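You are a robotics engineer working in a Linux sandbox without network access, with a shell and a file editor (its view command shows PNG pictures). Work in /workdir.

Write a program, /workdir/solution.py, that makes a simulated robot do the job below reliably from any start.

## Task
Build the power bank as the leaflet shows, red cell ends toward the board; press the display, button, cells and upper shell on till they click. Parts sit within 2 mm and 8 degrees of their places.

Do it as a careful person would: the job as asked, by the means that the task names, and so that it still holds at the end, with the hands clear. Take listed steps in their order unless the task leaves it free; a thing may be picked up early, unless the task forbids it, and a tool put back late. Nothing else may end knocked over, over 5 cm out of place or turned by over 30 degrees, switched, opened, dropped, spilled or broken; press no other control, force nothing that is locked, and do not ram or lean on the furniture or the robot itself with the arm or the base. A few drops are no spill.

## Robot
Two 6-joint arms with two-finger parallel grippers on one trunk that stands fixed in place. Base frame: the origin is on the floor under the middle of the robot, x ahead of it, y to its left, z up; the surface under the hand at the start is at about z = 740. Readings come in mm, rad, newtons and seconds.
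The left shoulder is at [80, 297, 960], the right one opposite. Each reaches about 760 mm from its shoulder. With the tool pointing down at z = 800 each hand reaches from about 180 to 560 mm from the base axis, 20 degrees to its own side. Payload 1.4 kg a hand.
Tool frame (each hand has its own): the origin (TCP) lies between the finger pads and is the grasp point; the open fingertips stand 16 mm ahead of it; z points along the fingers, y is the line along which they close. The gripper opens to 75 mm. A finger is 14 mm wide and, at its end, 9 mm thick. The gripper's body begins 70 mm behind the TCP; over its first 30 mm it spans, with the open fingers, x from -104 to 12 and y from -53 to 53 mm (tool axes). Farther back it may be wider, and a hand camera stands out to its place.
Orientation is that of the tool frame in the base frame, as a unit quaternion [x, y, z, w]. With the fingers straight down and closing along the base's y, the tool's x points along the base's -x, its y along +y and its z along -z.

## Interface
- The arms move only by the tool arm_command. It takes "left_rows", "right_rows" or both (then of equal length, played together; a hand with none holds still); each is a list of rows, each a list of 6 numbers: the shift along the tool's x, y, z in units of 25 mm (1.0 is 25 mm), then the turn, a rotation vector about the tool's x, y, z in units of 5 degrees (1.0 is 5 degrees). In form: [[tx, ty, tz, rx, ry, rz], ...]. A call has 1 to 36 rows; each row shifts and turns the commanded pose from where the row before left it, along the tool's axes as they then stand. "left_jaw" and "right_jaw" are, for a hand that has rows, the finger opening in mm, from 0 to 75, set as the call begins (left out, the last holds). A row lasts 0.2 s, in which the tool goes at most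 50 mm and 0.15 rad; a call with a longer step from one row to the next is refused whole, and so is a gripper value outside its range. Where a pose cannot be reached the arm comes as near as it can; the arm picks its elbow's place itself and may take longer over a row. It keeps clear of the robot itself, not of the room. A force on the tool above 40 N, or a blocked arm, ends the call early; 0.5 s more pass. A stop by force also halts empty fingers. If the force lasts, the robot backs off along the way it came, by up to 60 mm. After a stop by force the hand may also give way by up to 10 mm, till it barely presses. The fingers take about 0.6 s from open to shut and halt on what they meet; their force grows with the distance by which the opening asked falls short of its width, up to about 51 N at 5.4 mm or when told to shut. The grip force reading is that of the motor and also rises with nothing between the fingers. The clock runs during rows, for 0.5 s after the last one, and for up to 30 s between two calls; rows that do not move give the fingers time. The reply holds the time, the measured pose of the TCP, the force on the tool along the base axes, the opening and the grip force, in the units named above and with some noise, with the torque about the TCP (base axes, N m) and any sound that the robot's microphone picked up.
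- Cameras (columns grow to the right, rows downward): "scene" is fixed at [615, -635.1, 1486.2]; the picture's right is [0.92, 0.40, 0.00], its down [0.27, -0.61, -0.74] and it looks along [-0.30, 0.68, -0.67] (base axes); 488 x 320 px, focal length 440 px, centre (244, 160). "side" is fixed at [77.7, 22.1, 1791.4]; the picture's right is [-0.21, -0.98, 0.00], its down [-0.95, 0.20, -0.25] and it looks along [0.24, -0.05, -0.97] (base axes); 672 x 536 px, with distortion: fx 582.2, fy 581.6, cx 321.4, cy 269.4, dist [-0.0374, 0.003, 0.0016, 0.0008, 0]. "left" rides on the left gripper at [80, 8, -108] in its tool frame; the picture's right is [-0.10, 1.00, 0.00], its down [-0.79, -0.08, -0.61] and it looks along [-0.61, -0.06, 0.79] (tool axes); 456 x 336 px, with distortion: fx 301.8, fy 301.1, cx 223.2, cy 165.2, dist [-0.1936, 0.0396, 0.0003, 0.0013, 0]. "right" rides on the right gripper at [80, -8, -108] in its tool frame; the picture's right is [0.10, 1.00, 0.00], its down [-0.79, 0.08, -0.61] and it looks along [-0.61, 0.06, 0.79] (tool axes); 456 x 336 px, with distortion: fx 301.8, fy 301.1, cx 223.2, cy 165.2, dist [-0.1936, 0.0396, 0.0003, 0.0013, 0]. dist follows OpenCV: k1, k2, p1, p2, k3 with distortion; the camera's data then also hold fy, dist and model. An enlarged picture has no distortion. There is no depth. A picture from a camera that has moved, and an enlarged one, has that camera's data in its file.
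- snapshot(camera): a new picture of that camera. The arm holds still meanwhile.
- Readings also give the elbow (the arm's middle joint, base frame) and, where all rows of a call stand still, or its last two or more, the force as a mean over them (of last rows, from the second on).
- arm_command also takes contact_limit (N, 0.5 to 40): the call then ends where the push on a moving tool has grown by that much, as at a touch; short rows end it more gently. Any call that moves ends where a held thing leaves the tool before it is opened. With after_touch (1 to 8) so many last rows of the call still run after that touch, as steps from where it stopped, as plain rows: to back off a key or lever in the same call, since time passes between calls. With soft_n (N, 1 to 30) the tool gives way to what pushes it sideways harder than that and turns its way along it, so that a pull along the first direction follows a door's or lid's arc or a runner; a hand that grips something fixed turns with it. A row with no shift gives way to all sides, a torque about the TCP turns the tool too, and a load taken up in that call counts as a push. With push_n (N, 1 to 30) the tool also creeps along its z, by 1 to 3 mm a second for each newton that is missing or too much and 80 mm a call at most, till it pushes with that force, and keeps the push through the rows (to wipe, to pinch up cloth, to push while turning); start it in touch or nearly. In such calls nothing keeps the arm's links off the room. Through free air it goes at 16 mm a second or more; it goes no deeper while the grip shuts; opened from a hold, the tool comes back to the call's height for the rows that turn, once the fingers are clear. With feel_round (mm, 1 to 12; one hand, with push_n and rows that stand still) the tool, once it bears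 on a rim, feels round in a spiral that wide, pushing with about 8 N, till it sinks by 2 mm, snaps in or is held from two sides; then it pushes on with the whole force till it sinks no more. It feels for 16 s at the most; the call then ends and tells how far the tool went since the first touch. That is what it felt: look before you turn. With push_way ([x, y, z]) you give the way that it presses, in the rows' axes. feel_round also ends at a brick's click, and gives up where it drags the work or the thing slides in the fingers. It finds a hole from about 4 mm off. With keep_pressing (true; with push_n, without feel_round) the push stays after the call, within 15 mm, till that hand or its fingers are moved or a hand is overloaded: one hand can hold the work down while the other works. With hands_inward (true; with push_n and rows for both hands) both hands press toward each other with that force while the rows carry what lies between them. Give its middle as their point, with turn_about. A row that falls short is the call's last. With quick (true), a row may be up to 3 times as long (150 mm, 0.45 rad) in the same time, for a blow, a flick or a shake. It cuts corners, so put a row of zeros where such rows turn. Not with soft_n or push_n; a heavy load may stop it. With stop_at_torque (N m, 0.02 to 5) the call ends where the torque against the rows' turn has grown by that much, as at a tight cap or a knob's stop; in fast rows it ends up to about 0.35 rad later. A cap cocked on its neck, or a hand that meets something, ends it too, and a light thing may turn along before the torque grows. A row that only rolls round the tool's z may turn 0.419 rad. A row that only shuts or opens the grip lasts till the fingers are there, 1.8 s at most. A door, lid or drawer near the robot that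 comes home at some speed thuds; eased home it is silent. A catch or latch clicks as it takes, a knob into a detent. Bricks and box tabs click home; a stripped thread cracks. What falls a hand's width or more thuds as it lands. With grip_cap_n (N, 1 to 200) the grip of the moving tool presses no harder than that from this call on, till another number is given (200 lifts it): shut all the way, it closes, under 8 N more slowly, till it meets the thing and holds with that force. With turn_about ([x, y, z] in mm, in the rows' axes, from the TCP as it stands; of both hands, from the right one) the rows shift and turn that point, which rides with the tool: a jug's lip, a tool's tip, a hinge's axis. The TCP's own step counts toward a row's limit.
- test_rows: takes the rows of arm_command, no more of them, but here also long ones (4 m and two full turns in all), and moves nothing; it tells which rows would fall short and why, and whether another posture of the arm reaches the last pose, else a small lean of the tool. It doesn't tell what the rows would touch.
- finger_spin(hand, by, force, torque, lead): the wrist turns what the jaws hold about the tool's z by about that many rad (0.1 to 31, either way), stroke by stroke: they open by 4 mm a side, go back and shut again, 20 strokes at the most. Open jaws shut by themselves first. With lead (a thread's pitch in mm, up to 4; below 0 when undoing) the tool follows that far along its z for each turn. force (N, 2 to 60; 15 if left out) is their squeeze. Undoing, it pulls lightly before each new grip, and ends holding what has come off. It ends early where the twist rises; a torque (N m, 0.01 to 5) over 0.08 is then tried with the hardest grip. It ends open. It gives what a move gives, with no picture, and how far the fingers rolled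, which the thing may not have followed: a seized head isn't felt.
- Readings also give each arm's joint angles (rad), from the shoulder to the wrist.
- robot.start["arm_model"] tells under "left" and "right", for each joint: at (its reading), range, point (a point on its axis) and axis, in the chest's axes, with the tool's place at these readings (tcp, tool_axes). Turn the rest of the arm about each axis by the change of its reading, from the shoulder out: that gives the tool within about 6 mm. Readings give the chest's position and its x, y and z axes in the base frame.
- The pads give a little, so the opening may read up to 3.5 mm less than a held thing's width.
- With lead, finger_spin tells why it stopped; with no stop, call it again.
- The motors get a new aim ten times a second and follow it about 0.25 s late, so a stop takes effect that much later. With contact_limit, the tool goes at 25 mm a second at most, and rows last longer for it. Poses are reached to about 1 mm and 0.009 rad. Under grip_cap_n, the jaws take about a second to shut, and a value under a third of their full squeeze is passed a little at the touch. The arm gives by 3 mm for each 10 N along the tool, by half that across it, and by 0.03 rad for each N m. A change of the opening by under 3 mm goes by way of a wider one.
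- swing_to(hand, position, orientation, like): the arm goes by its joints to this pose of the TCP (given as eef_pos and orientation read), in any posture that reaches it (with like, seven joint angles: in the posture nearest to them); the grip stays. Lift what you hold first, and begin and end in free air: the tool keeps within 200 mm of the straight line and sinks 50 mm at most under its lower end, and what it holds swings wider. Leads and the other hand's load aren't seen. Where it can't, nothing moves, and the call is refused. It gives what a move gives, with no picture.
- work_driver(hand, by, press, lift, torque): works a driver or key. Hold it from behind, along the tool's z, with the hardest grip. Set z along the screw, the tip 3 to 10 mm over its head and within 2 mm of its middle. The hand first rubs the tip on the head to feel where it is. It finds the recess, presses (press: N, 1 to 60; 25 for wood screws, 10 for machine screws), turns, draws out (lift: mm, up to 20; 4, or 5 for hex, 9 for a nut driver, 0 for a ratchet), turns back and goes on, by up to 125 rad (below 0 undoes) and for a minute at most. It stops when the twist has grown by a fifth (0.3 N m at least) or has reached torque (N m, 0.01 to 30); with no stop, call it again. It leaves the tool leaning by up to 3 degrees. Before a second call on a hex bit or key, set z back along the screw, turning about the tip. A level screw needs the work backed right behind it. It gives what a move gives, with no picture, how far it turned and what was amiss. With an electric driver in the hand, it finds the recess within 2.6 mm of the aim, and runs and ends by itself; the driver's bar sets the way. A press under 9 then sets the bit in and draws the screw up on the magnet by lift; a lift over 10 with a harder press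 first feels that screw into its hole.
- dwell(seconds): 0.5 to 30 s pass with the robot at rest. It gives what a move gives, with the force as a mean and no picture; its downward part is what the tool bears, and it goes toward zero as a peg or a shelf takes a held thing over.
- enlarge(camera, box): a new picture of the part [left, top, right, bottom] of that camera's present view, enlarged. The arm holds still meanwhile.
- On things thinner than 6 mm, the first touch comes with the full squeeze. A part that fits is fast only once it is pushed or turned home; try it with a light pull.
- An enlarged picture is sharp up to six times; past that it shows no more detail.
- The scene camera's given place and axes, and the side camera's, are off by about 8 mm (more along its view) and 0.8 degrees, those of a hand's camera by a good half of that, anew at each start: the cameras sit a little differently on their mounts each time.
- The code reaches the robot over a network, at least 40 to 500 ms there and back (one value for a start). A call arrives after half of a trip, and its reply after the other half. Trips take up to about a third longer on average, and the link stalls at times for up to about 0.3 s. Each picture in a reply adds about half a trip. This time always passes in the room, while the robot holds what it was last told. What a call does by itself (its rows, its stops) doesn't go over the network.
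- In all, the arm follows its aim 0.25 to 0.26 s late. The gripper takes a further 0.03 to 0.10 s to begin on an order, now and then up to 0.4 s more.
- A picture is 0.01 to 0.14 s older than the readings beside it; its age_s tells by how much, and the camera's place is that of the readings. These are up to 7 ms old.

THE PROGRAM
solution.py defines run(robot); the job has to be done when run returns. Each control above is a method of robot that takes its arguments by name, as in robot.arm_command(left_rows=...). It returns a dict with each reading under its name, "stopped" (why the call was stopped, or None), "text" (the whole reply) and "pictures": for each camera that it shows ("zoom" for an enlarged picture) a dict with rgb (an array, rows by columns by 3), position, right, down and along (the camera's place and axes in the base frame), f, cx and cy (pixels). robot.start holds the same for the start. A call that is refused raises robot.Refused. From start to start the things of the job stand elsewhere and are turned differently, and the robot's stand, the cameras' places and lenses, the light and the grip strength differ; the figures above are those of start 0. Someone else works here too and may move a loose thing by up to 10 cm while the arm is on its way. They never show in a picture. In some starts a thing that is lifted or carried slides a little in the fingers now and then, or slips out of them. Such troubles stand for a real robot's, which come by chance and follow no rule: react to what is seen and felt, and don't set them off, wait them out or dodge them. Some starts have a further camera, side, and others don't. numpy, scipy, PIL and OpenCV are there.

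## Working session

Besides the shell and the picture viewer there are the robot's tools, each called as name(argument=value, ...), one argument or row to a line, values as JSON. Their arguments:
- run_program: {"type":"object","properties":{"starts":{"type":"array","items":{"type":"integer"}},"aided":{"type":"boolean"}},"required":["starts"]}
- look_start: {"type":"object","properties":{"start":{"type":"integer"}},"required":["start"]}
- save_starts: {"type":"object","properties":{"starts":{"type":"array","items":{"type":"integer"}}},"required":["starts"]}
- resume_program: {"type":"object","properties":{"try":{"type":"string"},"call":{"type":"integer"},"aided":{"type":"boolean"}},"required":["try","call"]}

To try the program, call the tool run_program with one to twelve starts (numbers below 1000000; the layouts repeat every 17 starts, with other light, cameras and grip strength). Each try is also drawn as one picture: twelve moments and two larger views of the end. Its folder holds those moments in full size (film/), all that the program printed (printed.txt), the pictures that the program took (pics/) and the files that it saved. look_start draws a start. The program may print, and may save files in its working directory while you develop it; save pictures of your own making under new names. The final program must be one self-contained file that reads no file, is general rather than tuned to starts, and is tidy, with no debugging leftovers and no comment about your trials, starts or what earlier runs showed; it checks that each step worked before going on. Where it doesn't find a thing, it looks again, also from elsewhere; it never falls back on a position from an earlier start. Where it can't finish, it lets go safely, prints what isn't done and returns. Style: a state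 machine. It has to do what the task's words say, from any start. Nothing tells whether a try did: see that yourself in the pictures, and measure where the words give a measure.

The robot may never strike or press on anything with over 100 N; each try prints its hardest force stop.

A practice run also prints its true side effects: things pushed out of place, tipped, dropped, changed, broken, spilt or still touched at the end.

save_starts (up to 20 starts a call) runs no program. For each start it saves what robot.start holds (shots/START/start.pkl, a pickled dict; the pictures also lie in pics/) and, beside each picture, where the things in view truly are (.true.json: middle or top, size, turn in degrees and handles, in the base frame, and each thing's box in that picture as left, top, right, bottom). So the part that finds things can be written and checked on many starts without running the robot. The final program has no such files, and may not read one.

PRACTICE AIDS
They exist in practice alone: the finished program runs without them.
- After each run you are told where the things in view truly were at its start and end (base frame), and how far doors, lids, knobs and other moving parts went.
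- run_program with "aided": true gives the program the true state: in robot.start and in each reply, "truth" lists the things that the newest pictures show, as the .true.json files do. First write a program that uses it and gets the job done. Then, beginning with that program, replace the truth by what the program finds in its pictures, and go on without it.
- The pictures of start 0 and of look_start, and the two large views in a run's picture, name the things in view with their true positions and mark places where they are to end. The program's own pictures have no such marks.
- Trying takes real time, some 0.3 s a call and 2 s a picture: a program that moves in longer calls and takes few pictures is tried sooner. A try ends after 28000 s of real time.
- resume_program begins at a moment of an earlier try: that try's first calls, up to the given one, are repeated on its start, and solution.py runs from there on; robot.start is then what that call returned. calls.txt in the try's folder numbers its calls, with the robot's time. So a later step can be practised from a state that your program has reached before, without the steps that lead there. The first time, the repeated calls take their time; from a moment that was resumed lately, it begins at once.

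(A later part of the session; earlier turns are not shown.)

```bash
cd /workdir; ls -la . src dev; wc -l src/* dev/*.py
```

```text
.:
total 128
drwxr-xr-x  9 agent agent  4096 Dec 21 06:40 .
drwxr-xr-x 22 root  root   4096 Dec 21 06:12 ..
drwxr-xr-x  2 agent agent  4096 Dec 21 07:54 dev
-rw-r--r--  1 agent agent   583 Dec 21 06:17 mont.py
drwxr-xr-x  2 agent agent  4096 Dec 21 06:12 pics
drwxr-xr-x 26 agent agent  4096 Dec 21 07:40 runs
drwxr-xr-x 31 agent agent  4096 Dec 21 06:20 shots
-rw-r--r--  1 agent agent 80646 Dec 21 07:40 solution.py
drwxr-xr-x  2 agent agent  4096 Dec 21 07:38 src
drwxr-xr-x  3 agent agent  4096 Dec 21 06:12 start0
drwxr-xr-x  2 agent agent  4096 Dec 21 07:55 tmp

dev:
total 276
drwxr-xr-x 2 agent agent  4096 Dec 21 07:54 .
drwxr-xr-x 9 agent agent  4096 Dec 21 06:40 ..
-rw-r--r-- 1 agent agent  1708 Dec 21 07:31 P.json
-rw-r--r-- 1 agent agent 86073 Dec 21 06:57 a3.pkl
-rw-r--r-- 1 agent agent  1325 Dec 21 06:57 a3.py
-rw-r--r-- 1 agent agent 49956 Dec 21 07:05 a4.pkl
-rw-r--r-- 1 agent agent  1535 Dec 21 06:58 a4.py
-rw-r--r-- 1 agent agent  1486 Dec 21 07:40 aided.py
-rw-r--r-- 1 agent agent  1856 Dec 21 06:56 b1.py
-rw-r--r-- 1 agent agent  1754 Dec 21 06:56 b2.py
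-rw-r--r-- 1 agent agent  1581 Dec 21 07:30 b3.py
-rw-r--r-- 1 agent agent  3931 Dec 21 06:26 base0.py
-rw-r--r-- 1 agent agent   727 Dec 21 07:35 build.py
-rw-r--r-- 1 agent agent   734 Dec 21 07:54 cmds.py
-rw-r--r-- 1 agent agent  1029 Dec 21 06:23 e1.py
-rw-r--r-- 1 agent agent  2119 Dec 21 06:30 e2.py
-rw-r--r-- 1 agent agent   809 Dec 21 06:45 e3.py
-rw-r--r-- 1 agent agent  1941 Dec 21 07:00 e4.py
-rw-r--r-- 1 agent agent   792 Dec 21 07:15 e5.py
-rw-r--r-- 1 agent agent   640 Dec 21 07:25 e6.py
-rw-r--r-- 1 agent agent  9321 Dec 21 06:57 f1.pkl
-rw-r--r-- 1 agent agent  1366 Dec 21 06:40 f1.py
-rw-r--r-- 1 agent agent  3670 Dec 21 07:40 hooks.py
-rw-r--r-- 1 agent agent  2014 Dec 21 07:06 k2.py
-rw-r--r-- 1 agent agent  1280 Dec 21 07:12 k3.py
-rw-r--r-- 1 agent agent  1192 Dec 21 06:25 kin.py
-rw-r--r-- 1 agent agent   315 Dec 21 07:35 kinds_dev.py
-rw-r--r-- 1 agent agent  3766 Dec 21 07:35 lib.py
-rw-r--r-- 1 agent agent  2101 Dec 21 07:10 map.py
-rw-r--r-- 1 agent agent   358 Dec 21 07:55 ov.py
-rw-r--r-- 1 agent agent  6101 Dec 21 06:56 params.py
-rw-r--r-- 1 agent agent  1002 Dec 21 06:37 rect.py
-rw-r--r-- 1 agent agent  1629 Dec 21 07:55 replay.py

src:
total 96
drwxr-xr-x 2 agent agent  4096 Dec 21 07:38 .
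drwxr-xr-x 9 agent agent  4096 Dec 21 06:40 ..
-rw-r--r-- 1 agent agent  1870 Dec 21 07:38 10_geom.py
-rw-r--r-- 1 agent agent  4624 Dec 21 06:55 20_shapes.py
-rw-r--r-- 1 agent agent  5005 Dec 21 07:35 23_kinds.py
-rw-r--r-- 1 agent agent   691 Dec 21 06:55 25_palette.py
-rw-r--r-- 1 agent agent 11352 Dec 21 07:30 30_vision.py
-rw-r--r-- 1 agent agent  2955 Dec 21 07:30 40_belief.py
-rw-r--r-- 1 agent agent  9993 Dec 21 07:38 50_arm.py
-rw-r--r-- 1 agent agent  5706 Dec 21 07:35 60_world.py
-rw-r--r-- 1 agent agent  7003 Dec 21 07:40 70_room.py
-rw-r--r-- 1 agent agent  7756 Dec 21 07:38 80_plan.py
-rw-r--r-- 1 agent agent 10329 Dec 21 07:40 90_job.py
    86 src/10_geom.py
    91 src/20_shapes.py
    97 src/23_kinds.py
    16 src/25_palette.py
   225 src/30_vision.py
    73 src/40_belief.py
   183 src/50_arm.py
   122 src/60_world.py
   126 src/70_room.py
   140 src/80_plan.py
   245 src/90_job.py
    21 dev/a3.py
    25 dev/a4.py
    25 dev/aided.py
    32 dev/b1.py
    29 dev/b2.py
    22 dev/b3.py
    68 dev/base0.py
    12 dev/build.py
    12 dev/cmds.py
    20 dev/e1.py
    38 dev/e2.py
    17 dev/e3.py
    31 dev/e4.py
    16 dev/e5.py
    15 dev/e6.py
    25 dev/f1.py
    52 dev/hooks.py
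    36 dev/k2.py
    23 dev/k3.py
    27 dev/kin.py
     4 dev/kinds_dev.py
    59 dev/lib.py
    29 dev/map.py
     8 dev/ov.py
    78 dev/params.py
    16 dev/rect.py
    27 dev/replay.py
  2171 total
```

```bash
cd /workdir; cat src/10_geom.py src/20_shapes.py src/23_kinds.py src/25_palette.py
```

```text
import itertools
import math
from collections import Counter
from dataclasses import dataclass

import cv2
import numpy as np
from scipy.linalg import block_diag
from scipy.spatial import ConvexHull
from scipy.spatial.transform import Rotation

# ---------------------------------------------------------------------------
# Poses: 4 x 4 matrices, in mm and rad
# ---------------------------------------------------------------------------

X, Y, Z = np.eye(3)
DEG = math.pi / 180


def rot(vector):
    return cv2.Rodrigues(np.asarray(vector, float))[0]


def rotvec(matrix):
    return Rotation.from_matrix(matrix[:3, :3]).as_rotvec()


def pose(position=(0, 0, 0), rotation=np.eye(3)):
    T = np.eye(4)
    T[:3, :3] = rotation
    T[:3, 3] = position
    return T


def shift(x=0.0, y=0.0, z=0.0):
    return pose((x, y, z))


def turn(axis, angle):
    return pose(rotation=rot(np.asarray(axis, float) * angle))


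def inv(T):
    return pose(-T[:3, :3].T @ T[:3, 3], T[:3, :3].T)


def apply(T, points):
    return np.asarray(points, float) @ T[:3, :3].T + T[:3, 3]


def twist(T):
    """A pose as six numbers: its shift and its rotation vector."""
    return np.r_[T[:3, 3], rotvec(T)]


def untwist(six):
    return pose(six[:3], rot(six[3:]))


def unit(vector):
    return np.asarray(vector, float) / np.linalg.norm(vector)


def wrap(angle):
    return (angle + math.pi) % (2 * math.pi) - math.pi


def heading(vector):
    return math.atan2(vector[1], vector[0])


def angle_between(a, b):
    return math.acos(np.clip(unit(a) @ unit(b), -1, 1))


def rotation_onto(a, b):
    """The least rotation that takes direction a to direction b."""
    axis = np.cross(a, b)
    size = np.linalg.norm(axis)
    return rot(axis / size * angle_between(a, b)) if size > 1e-9 else np.eye(3)


def distance(A, B):
    return float(np.linalg.norm(A[:3, 3] - B[:3, 3]))


# ---------------------------------------------------------------------------
# Shapes: unions of convex solids, each of one colour
# ---------------------------------------------------------------------------

COLOURS = ("bench", "mat", "white", "black", "grey", "metal", "yellow", "red", "purple", "blue", "green", "finger",
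           "background", "unknown")
(BENCH, MAT, WHITE, BLACK, GREY, METAL, YELLOW, RED, PURPLE, BLUE, GREEN, FINGER,
 BACKGROUND, UNKNOWN) = range(len(COLOURS))


def box(colour, x, y, z):
    return colour, np.array(list(itertools.product(x, y, z)), float)


def rounded(colour, x, y, z, radius, top=0.0, bottom=0.0):
    """A box with rounded upright edges and a chamfer at its top and its bottom."""
    points = []
    for height, inset in {0: (z[0], bottom), 1: (z[0] + bottom, 0), 2: (z[1] - top, 0), 3: (z[1], top)}.values():
        for quarter, (cx, cy) in enumerate([(x[1] - radius, y[1] - radius), (x[0] + radius, y[1] - radius),
                                            (x[0] + radius, y[0] + radius), (x[1] - radius, y[0] + radius)]):
            for a in np.linspace(0, math.pi / 2, 4 if radius > 2 else 2) + quarter * math.pi / 2:
                r = max(radius - inset, 0.01)
                points.append((cx + r * math.cos(a), cy + r * math.sin(a), height))
    return colour, np.array(points)


def lathe(colour, profile, centre=(0, 0), axis=2, sides=28):
    """A round body about an axis; the profile lists (place along the axis, radius)."""
    a = (np.arange(sides) + 0.5) * 2 * math.pi / sides
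    rings = [np.c_[centre[0] + r * np.cos(a), centre[1] + r * np.sin(a), np.full(sides, h)] for h, r in profile]
    return colour, np.roll(np.vstack(rings), axis - 2, axis=1)


def roofed(colour, x, y, z, ridge_x, ridge_y, rise):
    """A box whose top narrows to a smaller rectangle over its last `rise` mm."""
    return colour, np.vstack([box(colour, x, y, (z[0], z[1] - rise))[1], box(colour, ridge_x, ridge_y, z[1:])[1]])


def both(half):
    return -half, half


class Shape:
    """Casts rays at a union of convex solids and lists their outlines."""

    def __init__(self, solids):
        self.colour = np.array([colour for colour, _ in solids])
        self.points = np.vstack([points for _, points in solids])
        planes, edges, self.spans, first = [], [], [], 0
        for number, (_, points) in enumerate(solids):
            hull = ConvexHull(points)
            _, keep, face = np.unique(hull.equations.round(4), axis=0, return_index=True, return_inverse=True)
            face = face.ravel() + sum(map(len, planes))
            for i, others in enumerate(hull.neighbors):
                for j in others[(others > i) & (face[others] != face[i])]:
                    a, b = np.intersect1d(hull.simplices[i], hull.simplices[j]) + first
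                    edges.append((a, b, face[i], face[j], number))
            self.spans.append((face.min(), face.max() + 1))
            planes.append(hull.equations[keep])
            first += len(points)
        self.planes = np.vstack(planes)
        self.edges = np.array(edges)
        self.boxes = np.array([[points.min(0), points.max(0)] for _, points in solids])
        self.low, self.high = self.points.min(0), self.points.max(0)
        self.middle = (self.low + self.high) / 2
        self.corners = box(0, *zip(self.low, self.high))[1]

    def cast(self, eye, rays):
        """For each ray from the eye: how far along it the first hit lies, and on which solid."""
        depth, solid = np.full(len(rays), np.inf), np.full(len(rays), -1)
        rays = np.ascontiguousarray(rays.T)
        inverse = 1 / np.where(np.abs(rays) < 1e-12, 1e-12, rays)
        room = -(self.planes[:, :3] @ eye + self.planes[:, 3])
        for number, ((a, b), bounds) in enumerate(zip(self.spans, self.boxes - eye)):
            ends = bounds[:, :, None] * inverse
            near = np.flatnonzero(ends.min(0).max(0) <= ends.max(0).min(0))
            if not len(near):
                continue
            slope = self.planes[a:b, :3] @ rays[:, near]
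            t = room[a:b, None] / np.where(slope == 0, 1e-12, slope)
            enter = np.where(slope < 0, t, 0).max(0)
            hit = (enter <= np.where(slope >= 0, t, np.inf).min(0)) & (enter < depth[near]) & (enter > 0)
            depth[near[hit]], solid[near[hit]] = enter[hit], number
        return depth, solid

    def outline(self, eye):
        """The edges at which a solid turns away from the eye."""
        facing = self.planes[:, :3] @ eye + self.planes[:, 3] > 0
        return self.edges[facing[self.edges[:, 2]] != facing[self.edges[:, 3]]]


# ---------------------------------------------------------------------------
# The parts: how they can lie, how they are held and where they belong
# ---------------------------------------------------------------------------

FINGERTIP = np.array([1.0, 0.0, 16.0])
SIDES = (X, -X, Y, -Y)
HALF_TURNS = (np.eye(4), turn(Z, math.pi))


@dataclass(eq=False)
class Grasp:
    G: np.ndarray       # the tool in the part's frame
    width: float
    fits: bool          # whether the part can go into the shell in this grasp
    cost: float


def grasps(tips, closing, width, way=-Z, fits=True, cost=0.0):
    """The two grasps, half a turn apart, that bring the fingertips to a point of the part."""
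    frames = [np.c_[np.cross(y, way), y, way] for y in (closing, -closing)]
    return [Grasp(pose(tips - axes @ FINGERTIP, axes), width, fits, cost) for axes in frames]


def pinches(point, closing, width, past=3.0, cost=0.0):
    """Grasps from all round a closing axis, with the fingertips so many mm past a point of the part."""
    ways = [rot(closing * angle) @ (X if abs(closing[2]) > 0.5 else -Z) for angle in np.arange(24) * 15 * DEG]
    return [grasp for way in ways for grasp in grasps(point + past * way, closing, width, way, False, cost)]


@dataclass(eq=False)
class Kind:
    name: str
    solids: list
    colour: int                 # the colour by which it is sought
    grasps: list
    faces: tuple = (-Z,)        # its directions that can point down while it rests, upright first
    turns: tuple = (np.eye(4),)  # the turns that leave it alike
    spin: int = None            # the axis about which it is round
    number: int = 1
    entry: float = 0.0          # how far over its seat it begins to touch the shell
    release: float = 0.0        # how far over its seat it is let go
    clicks: bool = False

    def __post_init__(self):
        self.shape = Shape(self.solids)
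        self.reach = float(np.linalg.norm(self.shape.high - self.shape.middle))

    def doubt(self, mm, angle):
        """Six sigmas for its pose; none for a spin, which cannot be seen."""
        return np.r_[[mm] * 3, [0.0 if axis == self.spin else angle for axis in range(3)]]

    def face_down(self, T):
        return min(self.faces, key=lambda face: T[2, :3] @ face)

    def resting(self, face, point, yaw):
        """Its pose on a face, with its middle over a point of the surface."""
        T = turn(Z, yaw) @ pose(rotation=rotation_onto(face, -Z) if face[2] < 0.9 else rot(math.pi * X))
        middle, foot = apply(T, self.shape.middle), apply(T, self.shape.points)[:, 2].min()
        return pose(np.asarray(point) - (middle[0], middle[1], foot)) @ T


LOWER = Kind("lower shell", LOWER_SOLIDS, WHITE, grasps((0, 0, 2), Y, 48.7, fits=False))
TORCH = Kind("torch", TORCH_SOLIDS, YELLOW,
             grasps((0, 0, 12), X, 9) + grasps((0, 0, 12), Y, 28, cost=0.3)
             + pinches((0, 0, 8.5), X, 9) + pinches((0, 0, 8.5), Y, 28) + pinches((0, 0, 8.5), Z, 17),
             faces=(-Z, Z, *SIDES), entry=13, release=2)
BAR = Kind("contact bar", BAR_SOLIDS, BLACK,
           grasps((0, 0, 11), X, 5) + grasps((0, 0, 11), Y, 41, cost=0.3)
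           + pinches((0, 0, 8), X, 5) + pinches((0, 0, 8), Y, 41) + pinches((0, 0, 8), Z, 16),
           faces=(-Z, Z, X, Y), turns=HALF_TURNS, entry=12, release=1.5)
BOARD = Kind("board", BOARD_SOLIDS, GREEN,
             grasps((6, 0, 3.2), Y, 14)
             + [g for g in pinches((6.5, 0, 6), Y, 14) + pinches((1.9, -3, 5.5), X, 23.4, cost=0.3) if g.G[2, 2] < -0.6]
             + pinches((0, 0, 0.7), Y, 40, cost=1.0),
             faces=(-Z, Z, X), entry=10, release=1)
DISPLAY = Kind("display", DISPLAY_SOLIDS, BLUE,
               grasps((0, 0, 8), X, 11) + grasps((0, 0, 8), Y, 22, cost=0.3)
               + pinches((0, 0, 7), X, 11) + pinches((0, 0, 7), Y, 22) + pinches((0, 0, 7), Z, 14),
               faces=(-Z, Z, X, Y), turns=HALF_TURNS, entry=9, clicks=True)
BUTTON = Kind("button", BUTTON_SOLIDS, RED,
              grasps((0, 0, 9), X, 8.9) + pinches((0, 0, 7.5), Y, 8.9),
              faces=(-Z, Z, X), turns=tuple(turn(Z, a) for a in np.arange(12) * 30 * DEG), spin=2, entry=9, clicks=True)
CELL = Kind("cell", CELL_SOLIDS, PURPLE,
            grasps((0, 0, -2), Y, 18.4) + pinches((0, 0, 0), Y, 18.4, 4) + pinches((0, 0, 0), X, 65, cost=0.5),
            spin=0, number=4, entry=14, release=5, clicks=True)
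UPPER = Kind("upper shell", UPPER_SOLIDS, GREY,
             grasps((0, 0, 7), Y, 48.3) + pinches((0, 0, 8), Y, 48.3),
             entry=16, release=2, clicks=True)
KINDS = (LOWER, UPPER, CELL, TORCH, BOARD, DISPLAY, BAR, BUTTON)

# The leaflet's steps: each part with its seat in the lower shell, whose x points to the board.
STEPS = ((TORCH, shift(-85.5, 0, 2)), (BAR, shift(-9.4, 0, 2)), (BOARD, shift(76.8, 0, 3)),
         (DISPLAY, shift(69.4, -7.2, 6)), (BUTTON, shift(69.4, 13, 8)),
         *((CELL, shift(x, y, 11.3)) for x in (-45.6, 26.2) for y in (-11.1, 11.1)),
         (UPPER, shift(0, 0, 7.5)))


PALETTE = {
    BENCH: [(-0.3, 0, 0, 0.5, 0.04, 0.05)],
    MAT: [(-0.1, -0.8, 0.4, 0.5, 0.2, 0.1)],
    WHITE: [(-0.1, 0.19, 0.1, 0.5, 0.05, 0.06)],
    BLACK: [(-1.5, 0.15, 0.15, 0.35, 0.08, 0.08)],
    GREY: [(-0.7, 0.17, 0.2, 0.35, 0.06, 0.06)],
    METAL: [(-0.1, 0.2, 0.1, 0.4, 0.06, 0.06), (-0.3, 0.05, 0.02, 0.3, 0.06, 0.06), (-0.3, -0.3, 0.25, 0.3, 0.2, 0.1)],
    YELLOW: [(0, 0.4, -1.1, 0.5, 0.12, 0.35)],
    RED: [(-0.2, 1.2, 0.1, 0.5, 0.3, 0.15)],
    PURPLE: [(-0.4, 0.5, 0.8, 0.5, 0.2, 0.2)],
    BLUE: [(0, -0.3, 0.8, 0.5, 0.15, 0.2)],
    GREEN: [(-0.7, -0.5, -0.4, 0.4, 0.2, 0.15)],
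    FINGER: [(-1.3, 0.15, 0.1, 0.35, 0.1, 0.1), (-1.1, -0.1, 0.15, 0.3, 0.1, 0.08)],
}
```

```bash
cd /workdir; cat src/30_vision.py src/40_belief.py src/50_arm.py
```

```text
# ---------------------------------------------------------------------------
# Pictures: colours, edges and the fitting of shapes
# ---------------------------------------------------------------------------

TONE_LOW, TONE_HIGH, TONE_STEPS = np.array([-3.0, -1.8, -2.4]), np.array([0.7, 1.8, 1.8]), np.array([25, 121, 141])


def tones(rgb):
    """Brightness and two colour ratios, all as logarithms."""
    logs = np.log(rgb + np.float32(10))
    return np.stack([np.log(rgb.max(-1) + np.float32(10)),
                     logs[..., 0] - logs[..., 1], logs[..., 2] - logs[..., 1]], -1)


def colour_table():
    """For each step of tone, how well it suits each colour, from 0 to 1."""
    grid = np.stack(np.meshgrid(*map(np.linspace, TONE_LOW, TONE_HIGH, TONE_STEPS), indexing="ij"), -1).reshape(-1, 3)
    table = np.zeros((len(COLOURS), len(grid)), np.float32)
    for colour, blobs in PALETTE.items():
        for *middle, along_l, along_a, along_b in blobs:
            far = (((grid - middle) / (along_l, along_a, along_b)) ** 2).sum(1)
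            table[colour] = np.maximum(table[colour], (1 + far / 8) ** -4)
    table[BACKGROUND] = np.maximum(table[BENCH], table[MAT])
    return table


SUITS = colour_table()
USUAL_BENCH_TONE = (5.15, -0.18, -0.16)


def bench_tone(rgb):
    """The tone of the lit bench in a picture, or None where too little of it shows."""
    tone = tones(rgb[::2, ::2].astype(np.float32)).reshape(-1, 3)
    tone = tone[(np.abs(tone[:, 1] + 0.19) < 0.13) & (np.abs(tone[:, 2] + 0.16) < 0.12) & (tone[:, 0] > 4.3)]
    if len(tone) < 1500:
        return None
    lit = tone[tone[:, 0] >= np.median(tone[:, 0])]
    return np.median(lit, 0)


class Picture:
    """An undistorted picture. `eye` is the camera's pose in the frame in which shapes are placed."""

    def __init__(self, data, balance, eye=np.eye(4)):
        self.f, self.centre = data["f"], np.array([data["cx"], data["cy"]])
        self.rgb = cv2.GaussianBlur(np.asarray(data["rgb"], np.float32), (0, 0), 0.6)
        self.size = np.array(self.rgb.shape[1::-1])
        self.eye = eye
        self.tone = tones(self.rgb) - np.float32(balance)
        steps = np.rint((self.tone - TONE_LOW) / (TONE_HIGH - TONE_LOW) * (TONE_STEPS - 1)).astype(np.int32)
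        self.index = np.ravel_multi_index(tuple(np.moveaxis(steps, -1, 0)), TONE_STEPS, mode="clip").astype(np.int32)

    def project(self, points):
        local = apply(inv(self.eye), points)
        return self.centre + self.f * local[..., :2] / np.maximum(local[..., 2:], 1.0)

    def rays(self, pixels):
        pixels = np.atleast_2d(pixels)
        return np.c_[(pixels - self.centre) / self.f, np.ones(len(pixels))] @ self.eye[:3, :3].T

    def onto_plane(self, pixels, height):
        rays = self.rays(pixels)
        return self.eye[:3, 3] + rays * ((height - self.eye[2, 3]) / rays[:, 2:])

    def holds(self, pixels, margin=0):
        return ((pixels >= margin) & (pixels <= self.size - 1 - margin)).all(-1)

    def suits(self, colour, pixels=None):
        if pixels is None:
            return SUITS[colour][self.index]
        u, v = np.moveaxis(np.clip(np.rint(pixels), 0, self.size - 1).astype(int), -1, 0)
        return SUITS[colour, self.index[v, u]]

    def render(self, scene, pixels):
        """Depth, colour, shape and solid seen at these pixels, for a scene of (shape, pose) pairs."""
        rays = self.rays(pixels)
        depth, colour = np.full(len(rays), np.inf), np.full(len(rays), BACKGROUND)
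        owner, solid = np.full(len(rays), -1), np.full(len(rays), -1)
        for number, (shape, T) in enumerate(scene):
            far, which = shape.cast(apply(inv(T), self.eye[:3, 3]), rays @ T[:3, :3])
            nearer = far < depth
            depth[nearer], colour[nearer] = far[nearer], shape.colour[which[nearer]]
            owner[nearer], solid[nearer] = number, which[nearer]
        return depth, colour, owner, solid


@dataclass
class Outline:
    """Points on a shape's visible colour edges in one picture."""
    points: np.ndarray      # in the shape's frame
    pixels: np.ndarray
    normals: np.ndarray     # in the picture, from the inner colour to the outer
    inner: np.ndarray
    outer: np.ndarray
    edges: np.ndarray
    places: np.ndarray


def find_outline(picture, shape, T, others=(), spacing=5.0, most=500):
    edges = shape.outline(apply(inv(T), picture.eye[:3, 3]))
    ends = shape.points[edges[:, :2]]
    ahead = apply(inv(picture.eye) @ T, ends)[..., 2].min(1) > 20
    edges, ends = edges[ahead], ends[ahead]
    tips = picture.project(apply(T, ends))
    along = tips[:, 1] - tips[:, 0]
    lengths = np.linalg.norm(along, axis=1) + 1e-9
    total = np.r_[0, np.cumsum(lengths)]
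    marks = np.arange(spacing / 2, total[-1], spacing)
    which = np.searchsorted(total, marks) - 1
    places = (marks - total[which]) / lengths[which]
    points = ends[which, 0] + places[:, None] * (ends[which, 1] - ends[which, 0])
    pixels = picture.project(apply(T, points))
    keep = np.flatnonzero(picture.holds(pixels, 3))
    keep = keep[::max(1, len(keep) // (3 * most))]
    which, places, points, pixels = which[keep], places[keep], points[keep], pixels[keep]
    normals = (along / lengths[:, None])[which][:, ::-1] * (1, -1)
    sides = np.vstack([pixels - 0.6 * normals, pixels + 0.6 * normals])
    depth, colour, owner, solid = (a.reshape(2, -1) for a in picture.render([(shape, T), *others], sides))
    own_depth = apply(inv(picture.eye) @ T, points)[:, 2]
    own = (owner == 0) & (solid == edges[which, 4])
    flip = own[1].astype(int)
    rows = np.arange(len(points))
    inner, outer = colour[flip, rows], colour[1 - flip, rows]
    keep = ((own[0] != own[1]) & (inner != outer) & (inner != UNKNOWN) & (outer != UNKNOWN)
            & (depth[1 - flip, rows] > own_depth - 1.5 * own_depth / picture.f - 1.0))
    normals = normals * (1 - 2 * flip)[:, None]
    return Outline(*(a[keep] for a in (points, pixels, normals, inner, outer, edges[which, :2], places)))


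def find_edges(picture, outline, reach):
    """Seeks each outline point's edge along its normal: the offsets in pixels and how clear they are, 0 to 1."""
    side = 4
    steps = np.arange(-reach - side, reach + side + 1)
    line = (outline.pixels[:, None] + steps[:, None] * outline.normals[:, None]).astype(np.float32)
    across = (outline.normals[:, None, ::-1] * (1, -1)).astype(np.float32)
    rgb = sum(cv2.remap(picture.rgb, line + k * across, None, cv2.INTER_LINEAR, borderMode=cv2.BORDER_REPLICATE)
              for k in (-1.5, 0, 1.5)) / 3
    inner, outer = picture.suits(outline.inner[:, None], line), picture.suits(outline.outer[:, None], line)
    n = len(steps)

    def mean(values, offsets):
        return sum(values[:, side + k:n - side + k] for k in offsets) / len(offsets)

    share = 1 / (inner + outer + 0.01)
    before, after = mean(inner * share, (-4, -3, -2)), mean(outer * share, (2, 3, 4))
    slope = np.linalg.norm(rgb[:, 2:] - rgb[:, :-2], axis=2)[:, side - 2:n - side]
    left, middle, right = slope[:, :-2], slope[:, 1:-1], slope[:, 2:]
    contrast = middle / (middle + 4 + 0.05 * mean(rgb.max(2), (0,)))
    clarity = before * after * contrast * (middle >= left) * (middle >= right)
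    best = (clarity * (1 - 0.35 * (steps[side:-side] / reach) ** 2)).argmax(1)
    rows = np.arange(len(best))
    left, middle, right = left[rows, best], middle[rows, best], right[rows, best]
    return best - reach + 0.5 * (right - left) / np.maximum(2 * middle - left - right, 1e-3), clarity[rows, best]


def edge_slopes(picture, T, outline):
    """How each outline point moves along its normal, in pixels, with a twist of the shape."""
    to_camera = inv(picture.eye) @ T
    local = apply(to_camera, outline.points)
    lean = -(outline.normals * local[:, :2]).sum(1) / local[:, 2]
    push = (np.c_[outline.normals, lean] * (picture.f / local[:, 2:])) @ to_camera[:3, :3]
    return np.c_[push, np.cross(outline.points, push)], picture.f / local[:, 2]


@dataclass
class Fit:
    """A shape's pose, with the cost of a twist t away from it: t @ information @ t / 2 - pull @ t."""
    T: np.ndarray
    support: float = 0.0    # the share of the expected outline that was found
    count: int = 0          # outline points found
    information: np.ndarray = None
    pull: np.ndarray = None


def fit_shape(picture, shape, T, prior, spread, others=(), reaches=(8, 4, 2)):
    """Moves a shape from T till its outline lies on the picture's edges, as far as `spread` about `prior` allows."""
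    stiffness = np.linalg.inv(spread + 1e-10 * np.eye(6))
    for reach in reaches:
        outline = find_outline(picture, shape, T, others)
        if len(outline.points) < 6:
            return Fit(T)
        offsets, clarity = find_edges(picture, outline, reach)
        slopes, scale = edge_slopes(picture, T, outline)
        noise = np.hypot(0.45, 0.06 * scale)
        weight = np.clip(clarity / 0.4, 0, 1) ** 2 / (3 * noise) ** 2
        stray, step = twist(inv(prior) @ T), np.zeros(6)
        for width in np.geomspace(max(reach, 2), max(reach / 3, 1), 5):
            robust = weight / (1 + ((offsets - slopes @ step) / (width * noise / 0.6)) ** 2) ** 2
            information = slopes.T @ (slopes * robust[:, None])
            step = np.linalg.solve(information + stiffness, slopes.T @ (robust * offsets) - stiffness @ stray)
        T = T @ untwist(step)
    left = offsets - slopes @ step
    good = (np.abs(left) < 2.2 * noise) & (clarity > 0.15)
    middle = outline.points.mean(0)
    sight = middle - apply(inv(T), picture.eye[:3, 3])
    lever = np.vstack([np.cross(middle, np.eye(3)).T, np.eye(3)])
    flaw = 0.004 ** 2 * lever @ lever.T
    flaw[:3, :3] += 0.08 ** 2 * np.eye(3) + 0.005 ** 2 * np.outer(sight, sight)
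    damping = np.linalg.inv(np.eye(6) + information @ flaw)
    return Fit(T, float(good.mean()), int(good.sum()), damping @ information, damping @ slopes.T @ (robust * left))


def slide_shape(picture, shape, T, others=(), reach=40):
    """The shift in the picture at which a shape's outline best parts its colours: (score, moved pose)."""
    outline = find_outline(picture, shape, T, others, most=80)
    if len(outline.points) < 8:
        return -1.0, T
    keep = slice(None, None, max(1, len(outline.points) // 120))
    pixels, normals, inner, outer = (a[keep] for a in (outline.pixels, outline.normals, outline.inner, outline.outer))
    best, score = np.zeros(2), -1.0
    for stride in (max(reach / 10, 1.5), 1.0):
        steps = np.arange(-reach, reach + 0.1, stride)
        shifts = best + np.stack(np.meshgrid(steps, steps), -1).reshape(-1, 2)
        scores = 0
        for way, wanted, unwanted in ((-1, inner, outer), (1, outer, inner)):
            probes = pixels + way * (1.5 + stride * 0.7) * normals + shifts[:, None]
            yes, no = picture.suits(wanted, probes), picture.suits(unwanted, probes)
            scores = scores + (picture.holds(probes) * (yes - no) / (yes + no + 0.02)).mean(1) / 2
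        best, score, reach = shifts[scores.argmax()], float(scores.max()), math.ceil(stride)
    middle = apply(T, outline.points.mean(0))
    before, after = picture.rays(picture.project(middle) + np.array([(0, 0), best]))
    eye = picture.eye[:3, 3]
    return score, shift(*eye) @ pose(rotation=rotation_onto(before, after)) @ shift(*-eye) @ T


# ---------------------------------------------------------------------------
# What is known, and how well: one Kalman filter for the arms' faults and the things' poses
# ---------------------------------------------------------------------------

@dataclass(eq=False)
class Node:
    """A vector or a pose, and its rows in the filter."""
    value: np.ndarray
    span: slice


def nudged(value, step):
    return value @ untwist(step) if value.ndim == 2 else value + step


def difference(a, b):
    return twist(inv(a) @ b) if a.ndim == 2 else b - a


class Belief:
    def __init__(self):
        self.nodes, self.cov = [], np.zeros((0, 0))

    def add(self, value, sigma):
        node = Node(value, slice(len(self.cov), len(self.cov) + len(sigma)))
        self.nodes.append(node)
        self.cov = block_diag(self.cov, np.diag(np.square(sigma)))
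        return node

    def loosen(self, node, sigma, keep=1.0):
        self.cov[node.span] *= keep
        self.cov[:, node.span] *= keep
        self.cov[node.span, node.span] += np.diag(np.square(sigma))

    def slopes(self, function):
        """A function of the nodes: its value, and how that changes with each row of the filter."""
        base, small = function(), 1e-5
        slopes = np.zeros((len(difference(base, base)), len(self.cov)))
        for node in self.nodes:
            value, size = node.value, node.span.stop - node.span.start
            node.value = nudged(value, small * np.sqrt(np.arange(1, size + 1)))
            if not np.array_equal(function(), base):
                for row, step in enumerate(small * np.eye(size), node.span.start):
                    node.value = nudged(value, step)
                    slopes[:, row] = difference(base, function()) / small
            node.value = value
        return base, slopes

    def spread(self, function):
        slopes = self.slopes(function)[1]
        return slopes @ self.cov @ slopes.T

    def assign(self, node, function):
        """Gives a node the value of a function of the nodes, with all its doubts."""
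        node.value, slopes = self.slopes(function)
        change = np.eye(len(self.cov))
        change[node.span] = slopes
        self.cov = change @ self.cov @ change.T

    def observe(self, error, information, pull=0.0):
        """Takes in that the vector e = error() costs e @ information @ e / 2 - pull @ e."""
        before, step = [node.value for node in self.nodes], np.zeros(len(self.cov))
        for _ in range(3):
            value, slopes = self.slopes(error)
            shared = self.cov @ slopes.T
            gain = shared @ np.linalg.inv(np.eye(len(value)) + information @ slopes @ shared)
            step = gain @ (pull - information @ (value - slopes @ step))
            for node, old in zip(self.nodes, before):
                node.value = nudged(old, step[node.span])
        self.cov -= gain @ information @ shared.T
        self.cov = (self.cov + self.cov.T) / 2


# ---------------------------------------------------------------------------
# The arms. Joints: azimuth, shoulder, elbow, wrist pitch, wrist tilt, roll
# ---------------------------------------------------------------------------

SHOULDER = np.array([60.0, 300.0, 960.0])
SHOULDER_OUT, UPPER_ARM, FOREARM, FOREARM_BEND, WRIST_LINK = 20.0, 264.0, 252.2, 0.2402, 74.0
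WRIST_IN_TOOL = np.array([-44.05, 0.0, -166.3])
JOINT_LOW = np.array([-2.4, -1.45, 0.5, -1.45, -1.4, -1.95])
JOINT_HIGH = np.array([2.4, 1.95, 2.95, 1.45, 1.4, 1.95])
JOINT_DRAG = np.array([0, 0.013, 0.010, 0.010, 0, 0])
DITHER = np.array([0.02, 0, 0, 0, 0.035, 0.04])
PLAY = np.array([1.2, 1.2, 1.2, 0.005, 0.005, 0.005])
SETTLE_DROP = 25.0
OPEN = 75.0


def hand_pose(position, yaw=0.0, lean=0.0):
    """Fingers down and the camera toward the robot; a lean above zero points the fingers away from the camera."""
    return pose(position) @ turn(Z, yaw) @ turn(Y, math.pi - lean)


def tool_at(joints, sign):
    azimuth, shoulder, elbow, wrist, tilt, roll = joints.tolist()
    fore, pitch = shoulder + elbow - FOREARM_BEND, shoulder + elbow + wrist
    out = SHOULDER_OUT + UPPER_ARM * math.sin(shoulder) + FOREARM * math.sin(fore) + WRIST_LINK * math.sin(pitch)
    up = UPPER_ARM * math.cos(shoulder) + FOREARM * math.cos(fore) + WRIST_LINK * math.cos(pitch)
    axes = rot((0, 0, azimuth)) @ rot((0, pitch, 0)) @ rot((tilt, 0, 0)) @ rot((0, 0, roll))
    centre = SHOULDER * (1, sign, 1) + (out * math.cos(azimuth), out * math.sin(azimuth), up)
    return pose(centre - axes @ WRIST_IN_TOOL, axes)


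def joints_for(T, sign):
    """The joints that bring the tool to a pose, or as near as the stretched arm comes; for one pose or many."""
    x, z = T[..., :3, 0], T[..., :3, 2]
    centre = T[..., :3, 3] + T[..., :3, :3] @ WRIST_IN_TOOL - SHOULDER * (1, sign, 1)
    azimuth = np.arctan2(centre[..., 1], centre[..., 0])
    c, s = np.cos(azimuth), np.sin(azimuth)
    pitch = np.arctan2(z[..., 0] * c + z[..., 1] * s, z[..., 2]) % (2 * math.pi)
    tilt = np.arcsin(np.clip(z[..., 0] * s - z[..., 1] * c, -1, 1))
    out = np.hypot(centre[..., 0], centre[..., 1]) - SHOULDER_OUT - WRIST_LINK * np.sin(pitch)
    up = centre[..., 2] - WRIST_LINK * np.cos(pitch)
    bend = np.arccos(np.clip((out ** 2 + up ** 2 - UPPER_ARM ** 2 - FOREARM ** 2) / (2 * UPPER_ARM * FOREARM), -1, 1))
    shoulder = np.arctan2(out, up) - np.arctan2(FOREARM * np.sin(bend), UPPER_ARM + FOREARM * np.cos(bend))
    elbow = bend + FOREARM_BEND
    unrolled = np.stack([np.cos(pitch) * c, np.cos(pitch) * s, -np.sin(pitch)], -1)
    roll = np.arctan2((np.cross(unrolled, x) * z).sum(-1), (unrolled * x).sum(-1))
    return np.stack([azimuth, shoulder, elbow, pitch - shoulder - elbow, tilt, roll], -1)


def camera_mount(sign):
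    position = np.array([80.0, 8.0 * sign, -108.0])
    along = unit(-4 * Z - position)
    right = unit(np.cross(along, Z))
    return pose(position, np.c_[right, np.cross(along, right), along])


def between(A, B, step=30.0, angle=0.12):
    """Poses on the straight way from A to B, B included."""
    way, swing = B[:3, 3] - A[:3, 3], rotvec(inv(A) @ B)
    count = max(1, math.ceil(max(np.linalg.norm(way) / step, np.linalg.norm(swing) / angle)))
    return [pose(A[:3, 3] + way * k / count, A[:3, :3] @ rot(swing * k / count)) for k in range(1, count + 1)]


class Blocked(Exception):
    """A move was stopped on its way."""


class Arm:
    """One arm with its hand camera. Its methods take true poses; `command` is what the robot has been told."""

    def __init__(self, robot, belief, side):
        self.robot, self.belief, self.side = robot, belief, side
        self.sign = 1 if side == "left" else -1
        self.lens = robot.start["pictures"][side]
        self.offsets = belief.add(np.zeros(6), [0.025, 0.025, 0.025, 0.04, 0.04, 0.045])
        self.sag = belief.add(np.zeros(4), [0.02, 0.02, 0.02, 0.03])
        self.play = belief.add(np.eye(4), PLAY)
        self.mount = belief.add(camera_mount(self.sign), [3.5, 3.5, 5, 0.005, 0.005, 0.005])
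        self.balance, self.trim, self.sounds = None, None, ""
        self.joints = None
        self.take(robot.start)
        self.command = tool_at(self.joints, self.sign)

    def take(self, reply):
        """Takes in a reply's readings. The farther the arm has gone, the less holds of what was known of its play."""
        a = reply[self.side + "_joint angles"]
        joints = np.array([-self.sign * a[0], a[1], a[3], a[4], self.sign * (math.pi / 2 - a[5]), -self.sign * a[6]])
        if self.joints is not None:
            keep = math.exp(-np.linalg.norm((joints - self.joints) * (4, 4, 3, 2, 2, 1)))
            self.play.value = untwist(keep * twist(self.play.value))
            self.belief.loosen(self.play, PLAY * math.sqrt(1.08 - keep ** 2), keep)
        self.joints, self.width, self.reply = joints, reply[self.side + "_width"], reply

    def bend(self, joints):
        """By how much the true joints differ from their readings."""
        _, shoulder, elbow, wrist, tilt, _ = joints.tolist()
        hand = 0.5 * math.sin(shoulder + elbow + wrist)
        fore = hand + 0.85 * math.sin(shoulder + elbow - FOREARM_BEND) - 0.7
        levers = np.array([fore + 0.9 * math.sin(shoulder) - 0.5, fore, hand, 0.3 * math.sin(tilt)])
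        return self.offsets.value + np.r_[0, self.sag.value * levers, 0]

    def pose(self):
        return tool_at(self.joints + self.bend(self.joints), self.sign) @ self.play.value

    def eye(self):
        return self.pose() @ self.mount.value

    def drag(self, T):
        """By how much friction holds each joint back while the tool sinks."""
        return JOINT_DRAG * np.tanh((joints_for(shift(z=-1) @ T, self.sign) - joints_for(T, self.sign)) / 4e-4)

    def aim(self, T, sinking=0, extra=0.0):
        """The command that brings the tool to a true pose while it sinks (1), rises (-1) or travels (0)."""
        joints = joints_for(T, self.sign)
        trim = -self.bend(joints) if self.trim is None else self.trim
        joints = joints + trim + sinking * self.drag(T) + extra
        return tool_at(np.clip(joints, JOINT_LOW - 0.04, JOINT_HIGH + 0.04), self.sign)

    def retrim(self, gain=1.0):
        """After sinking, learns how far the command has to lie from where the tool is to be."""
        here = self.pose()
        trim = joints_for(self.command, self.sign) - joints_for(here, self.sign) - self.drag(here)
        self.trim = trim if self.trim is None else self.trim + gain * (trim - self.trim)

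    def send(self, commands, **options):
        steps, self.sounds = [], ""
        for T in commands:
            steps += between(steps[-1] if steps else self.command, T, 40, 0.145)
        for first in range(0, len(steps), 36):
            rows = []
            for T in steps[first:first + 36]:
                rows.append((twist(inv(self.command) @ T) / np.repeat([25, 5 * DEG], 3)).tolist())
                self.command = T
            self.take(self.robot.arm_command(**{self.side + "_rows": rows}, **options))
            self.sounds += self.reply["text"]
            if self.reply["stopped"] or "short" in self.reply["text"]:
                self.command = tool_at(self.joints, self.sign)
                raise Blocked(f"the {self.side} arm was stopped: {self.reply['stopped'] or 'out of reach'}")

    def swing(self, T):
        """Goes to a pose in free air by the joints; the command is then known exactly again."""
        self.command = self.aim(T)
        self.take(self.robot.swing_to(hand=self.side, position=self.command[:3, 3].tolist(),
                                      orientation=Rotation.from_matrix(self.command[:3, :3]).as_quat().tolist()))

    def settle(self, T):
        """Comes down onto a pose, swaying less and less, so that friction leaves the arm alike each time."""
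        rests = 1 - np.arange(25) / 24
        sways = [self.aim(shift(z=SETTLE_DROP * rest) @ T, 1, DITHER * rest * (-1) ** (k // 2))
                 for k, rest in enumerate(rests)]
        self.send(sways + sways[-1:])

    def move_down(self, depth, step=2.5):
        """Goes on straight down from a settled pose, or, for a depth below zero, straight up."""
        here, way = self.pose(), math.copysign(1, depth)
        start = joints_for(self.command, self.sign) - joints_for(self.aim(here, 1), self.sign)
        path = [self.aim(T, way, start) for T in [here] + between(here, shift(z=-depth) @ here, step)]
        self.send(path + path[-1:])

    def jaws(self, width, force=200):
        self.send([self.command], **{self.side + "_jaw": float(np.clip(width, 0, OPEN))}, grip_cap_n=force)

    def picture(self, points=None, margin=0.0):
        """A new picture, enlarged so far that it just shows these points and so many mm about them."""
        size = np.array(np.shape(self.lens["rgb"])[1::-1], float)
        middle, share = size / 2, 1.0
        if points is not None:
            local = apply(inv(self.eye()), points)
            flat = np.clip(local[:, :2] / np.maximum(local[:, 2:], 20), -1, 1)
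            square = (flat ** 2).sum(1, keepdims=True)
            k1, k2 = self.lens.get("dist", np.zeros(2))[:2]
            pixels = (self.lens["cx"], self.lens["cy"]) + self.lens["f"] * flat * (1 + k1 * square + k2 * square ** 2)
            pad = margin * self.lens["f"] / max(np.median(local[:, 2]), 20)
            low, high = np.clip(pixels.min(0) - pad, 0, size), np.clip(pixels.max(0) + pad, 0, size)
            share = np.clip(((high - low) / size).max(), 0.2, 1)
            middle = np.clip((low + high) / 2, size * share / 2, size * (1 - share / 2))
        frame = np.rint(np.r_[middle - size * share / 2, middle + size * share / 2]).astype(int)
        data = self.robot.enlarge(camera=self.side, box=frame.tolist())["pictures"]["zoom"]
        if self.balance is None:
            self.balance = bench_tone(data["rgb"])
        return Picture(data, USUAL_BENCH_TONE if self.balance is None else self.balance, self.eye())
```

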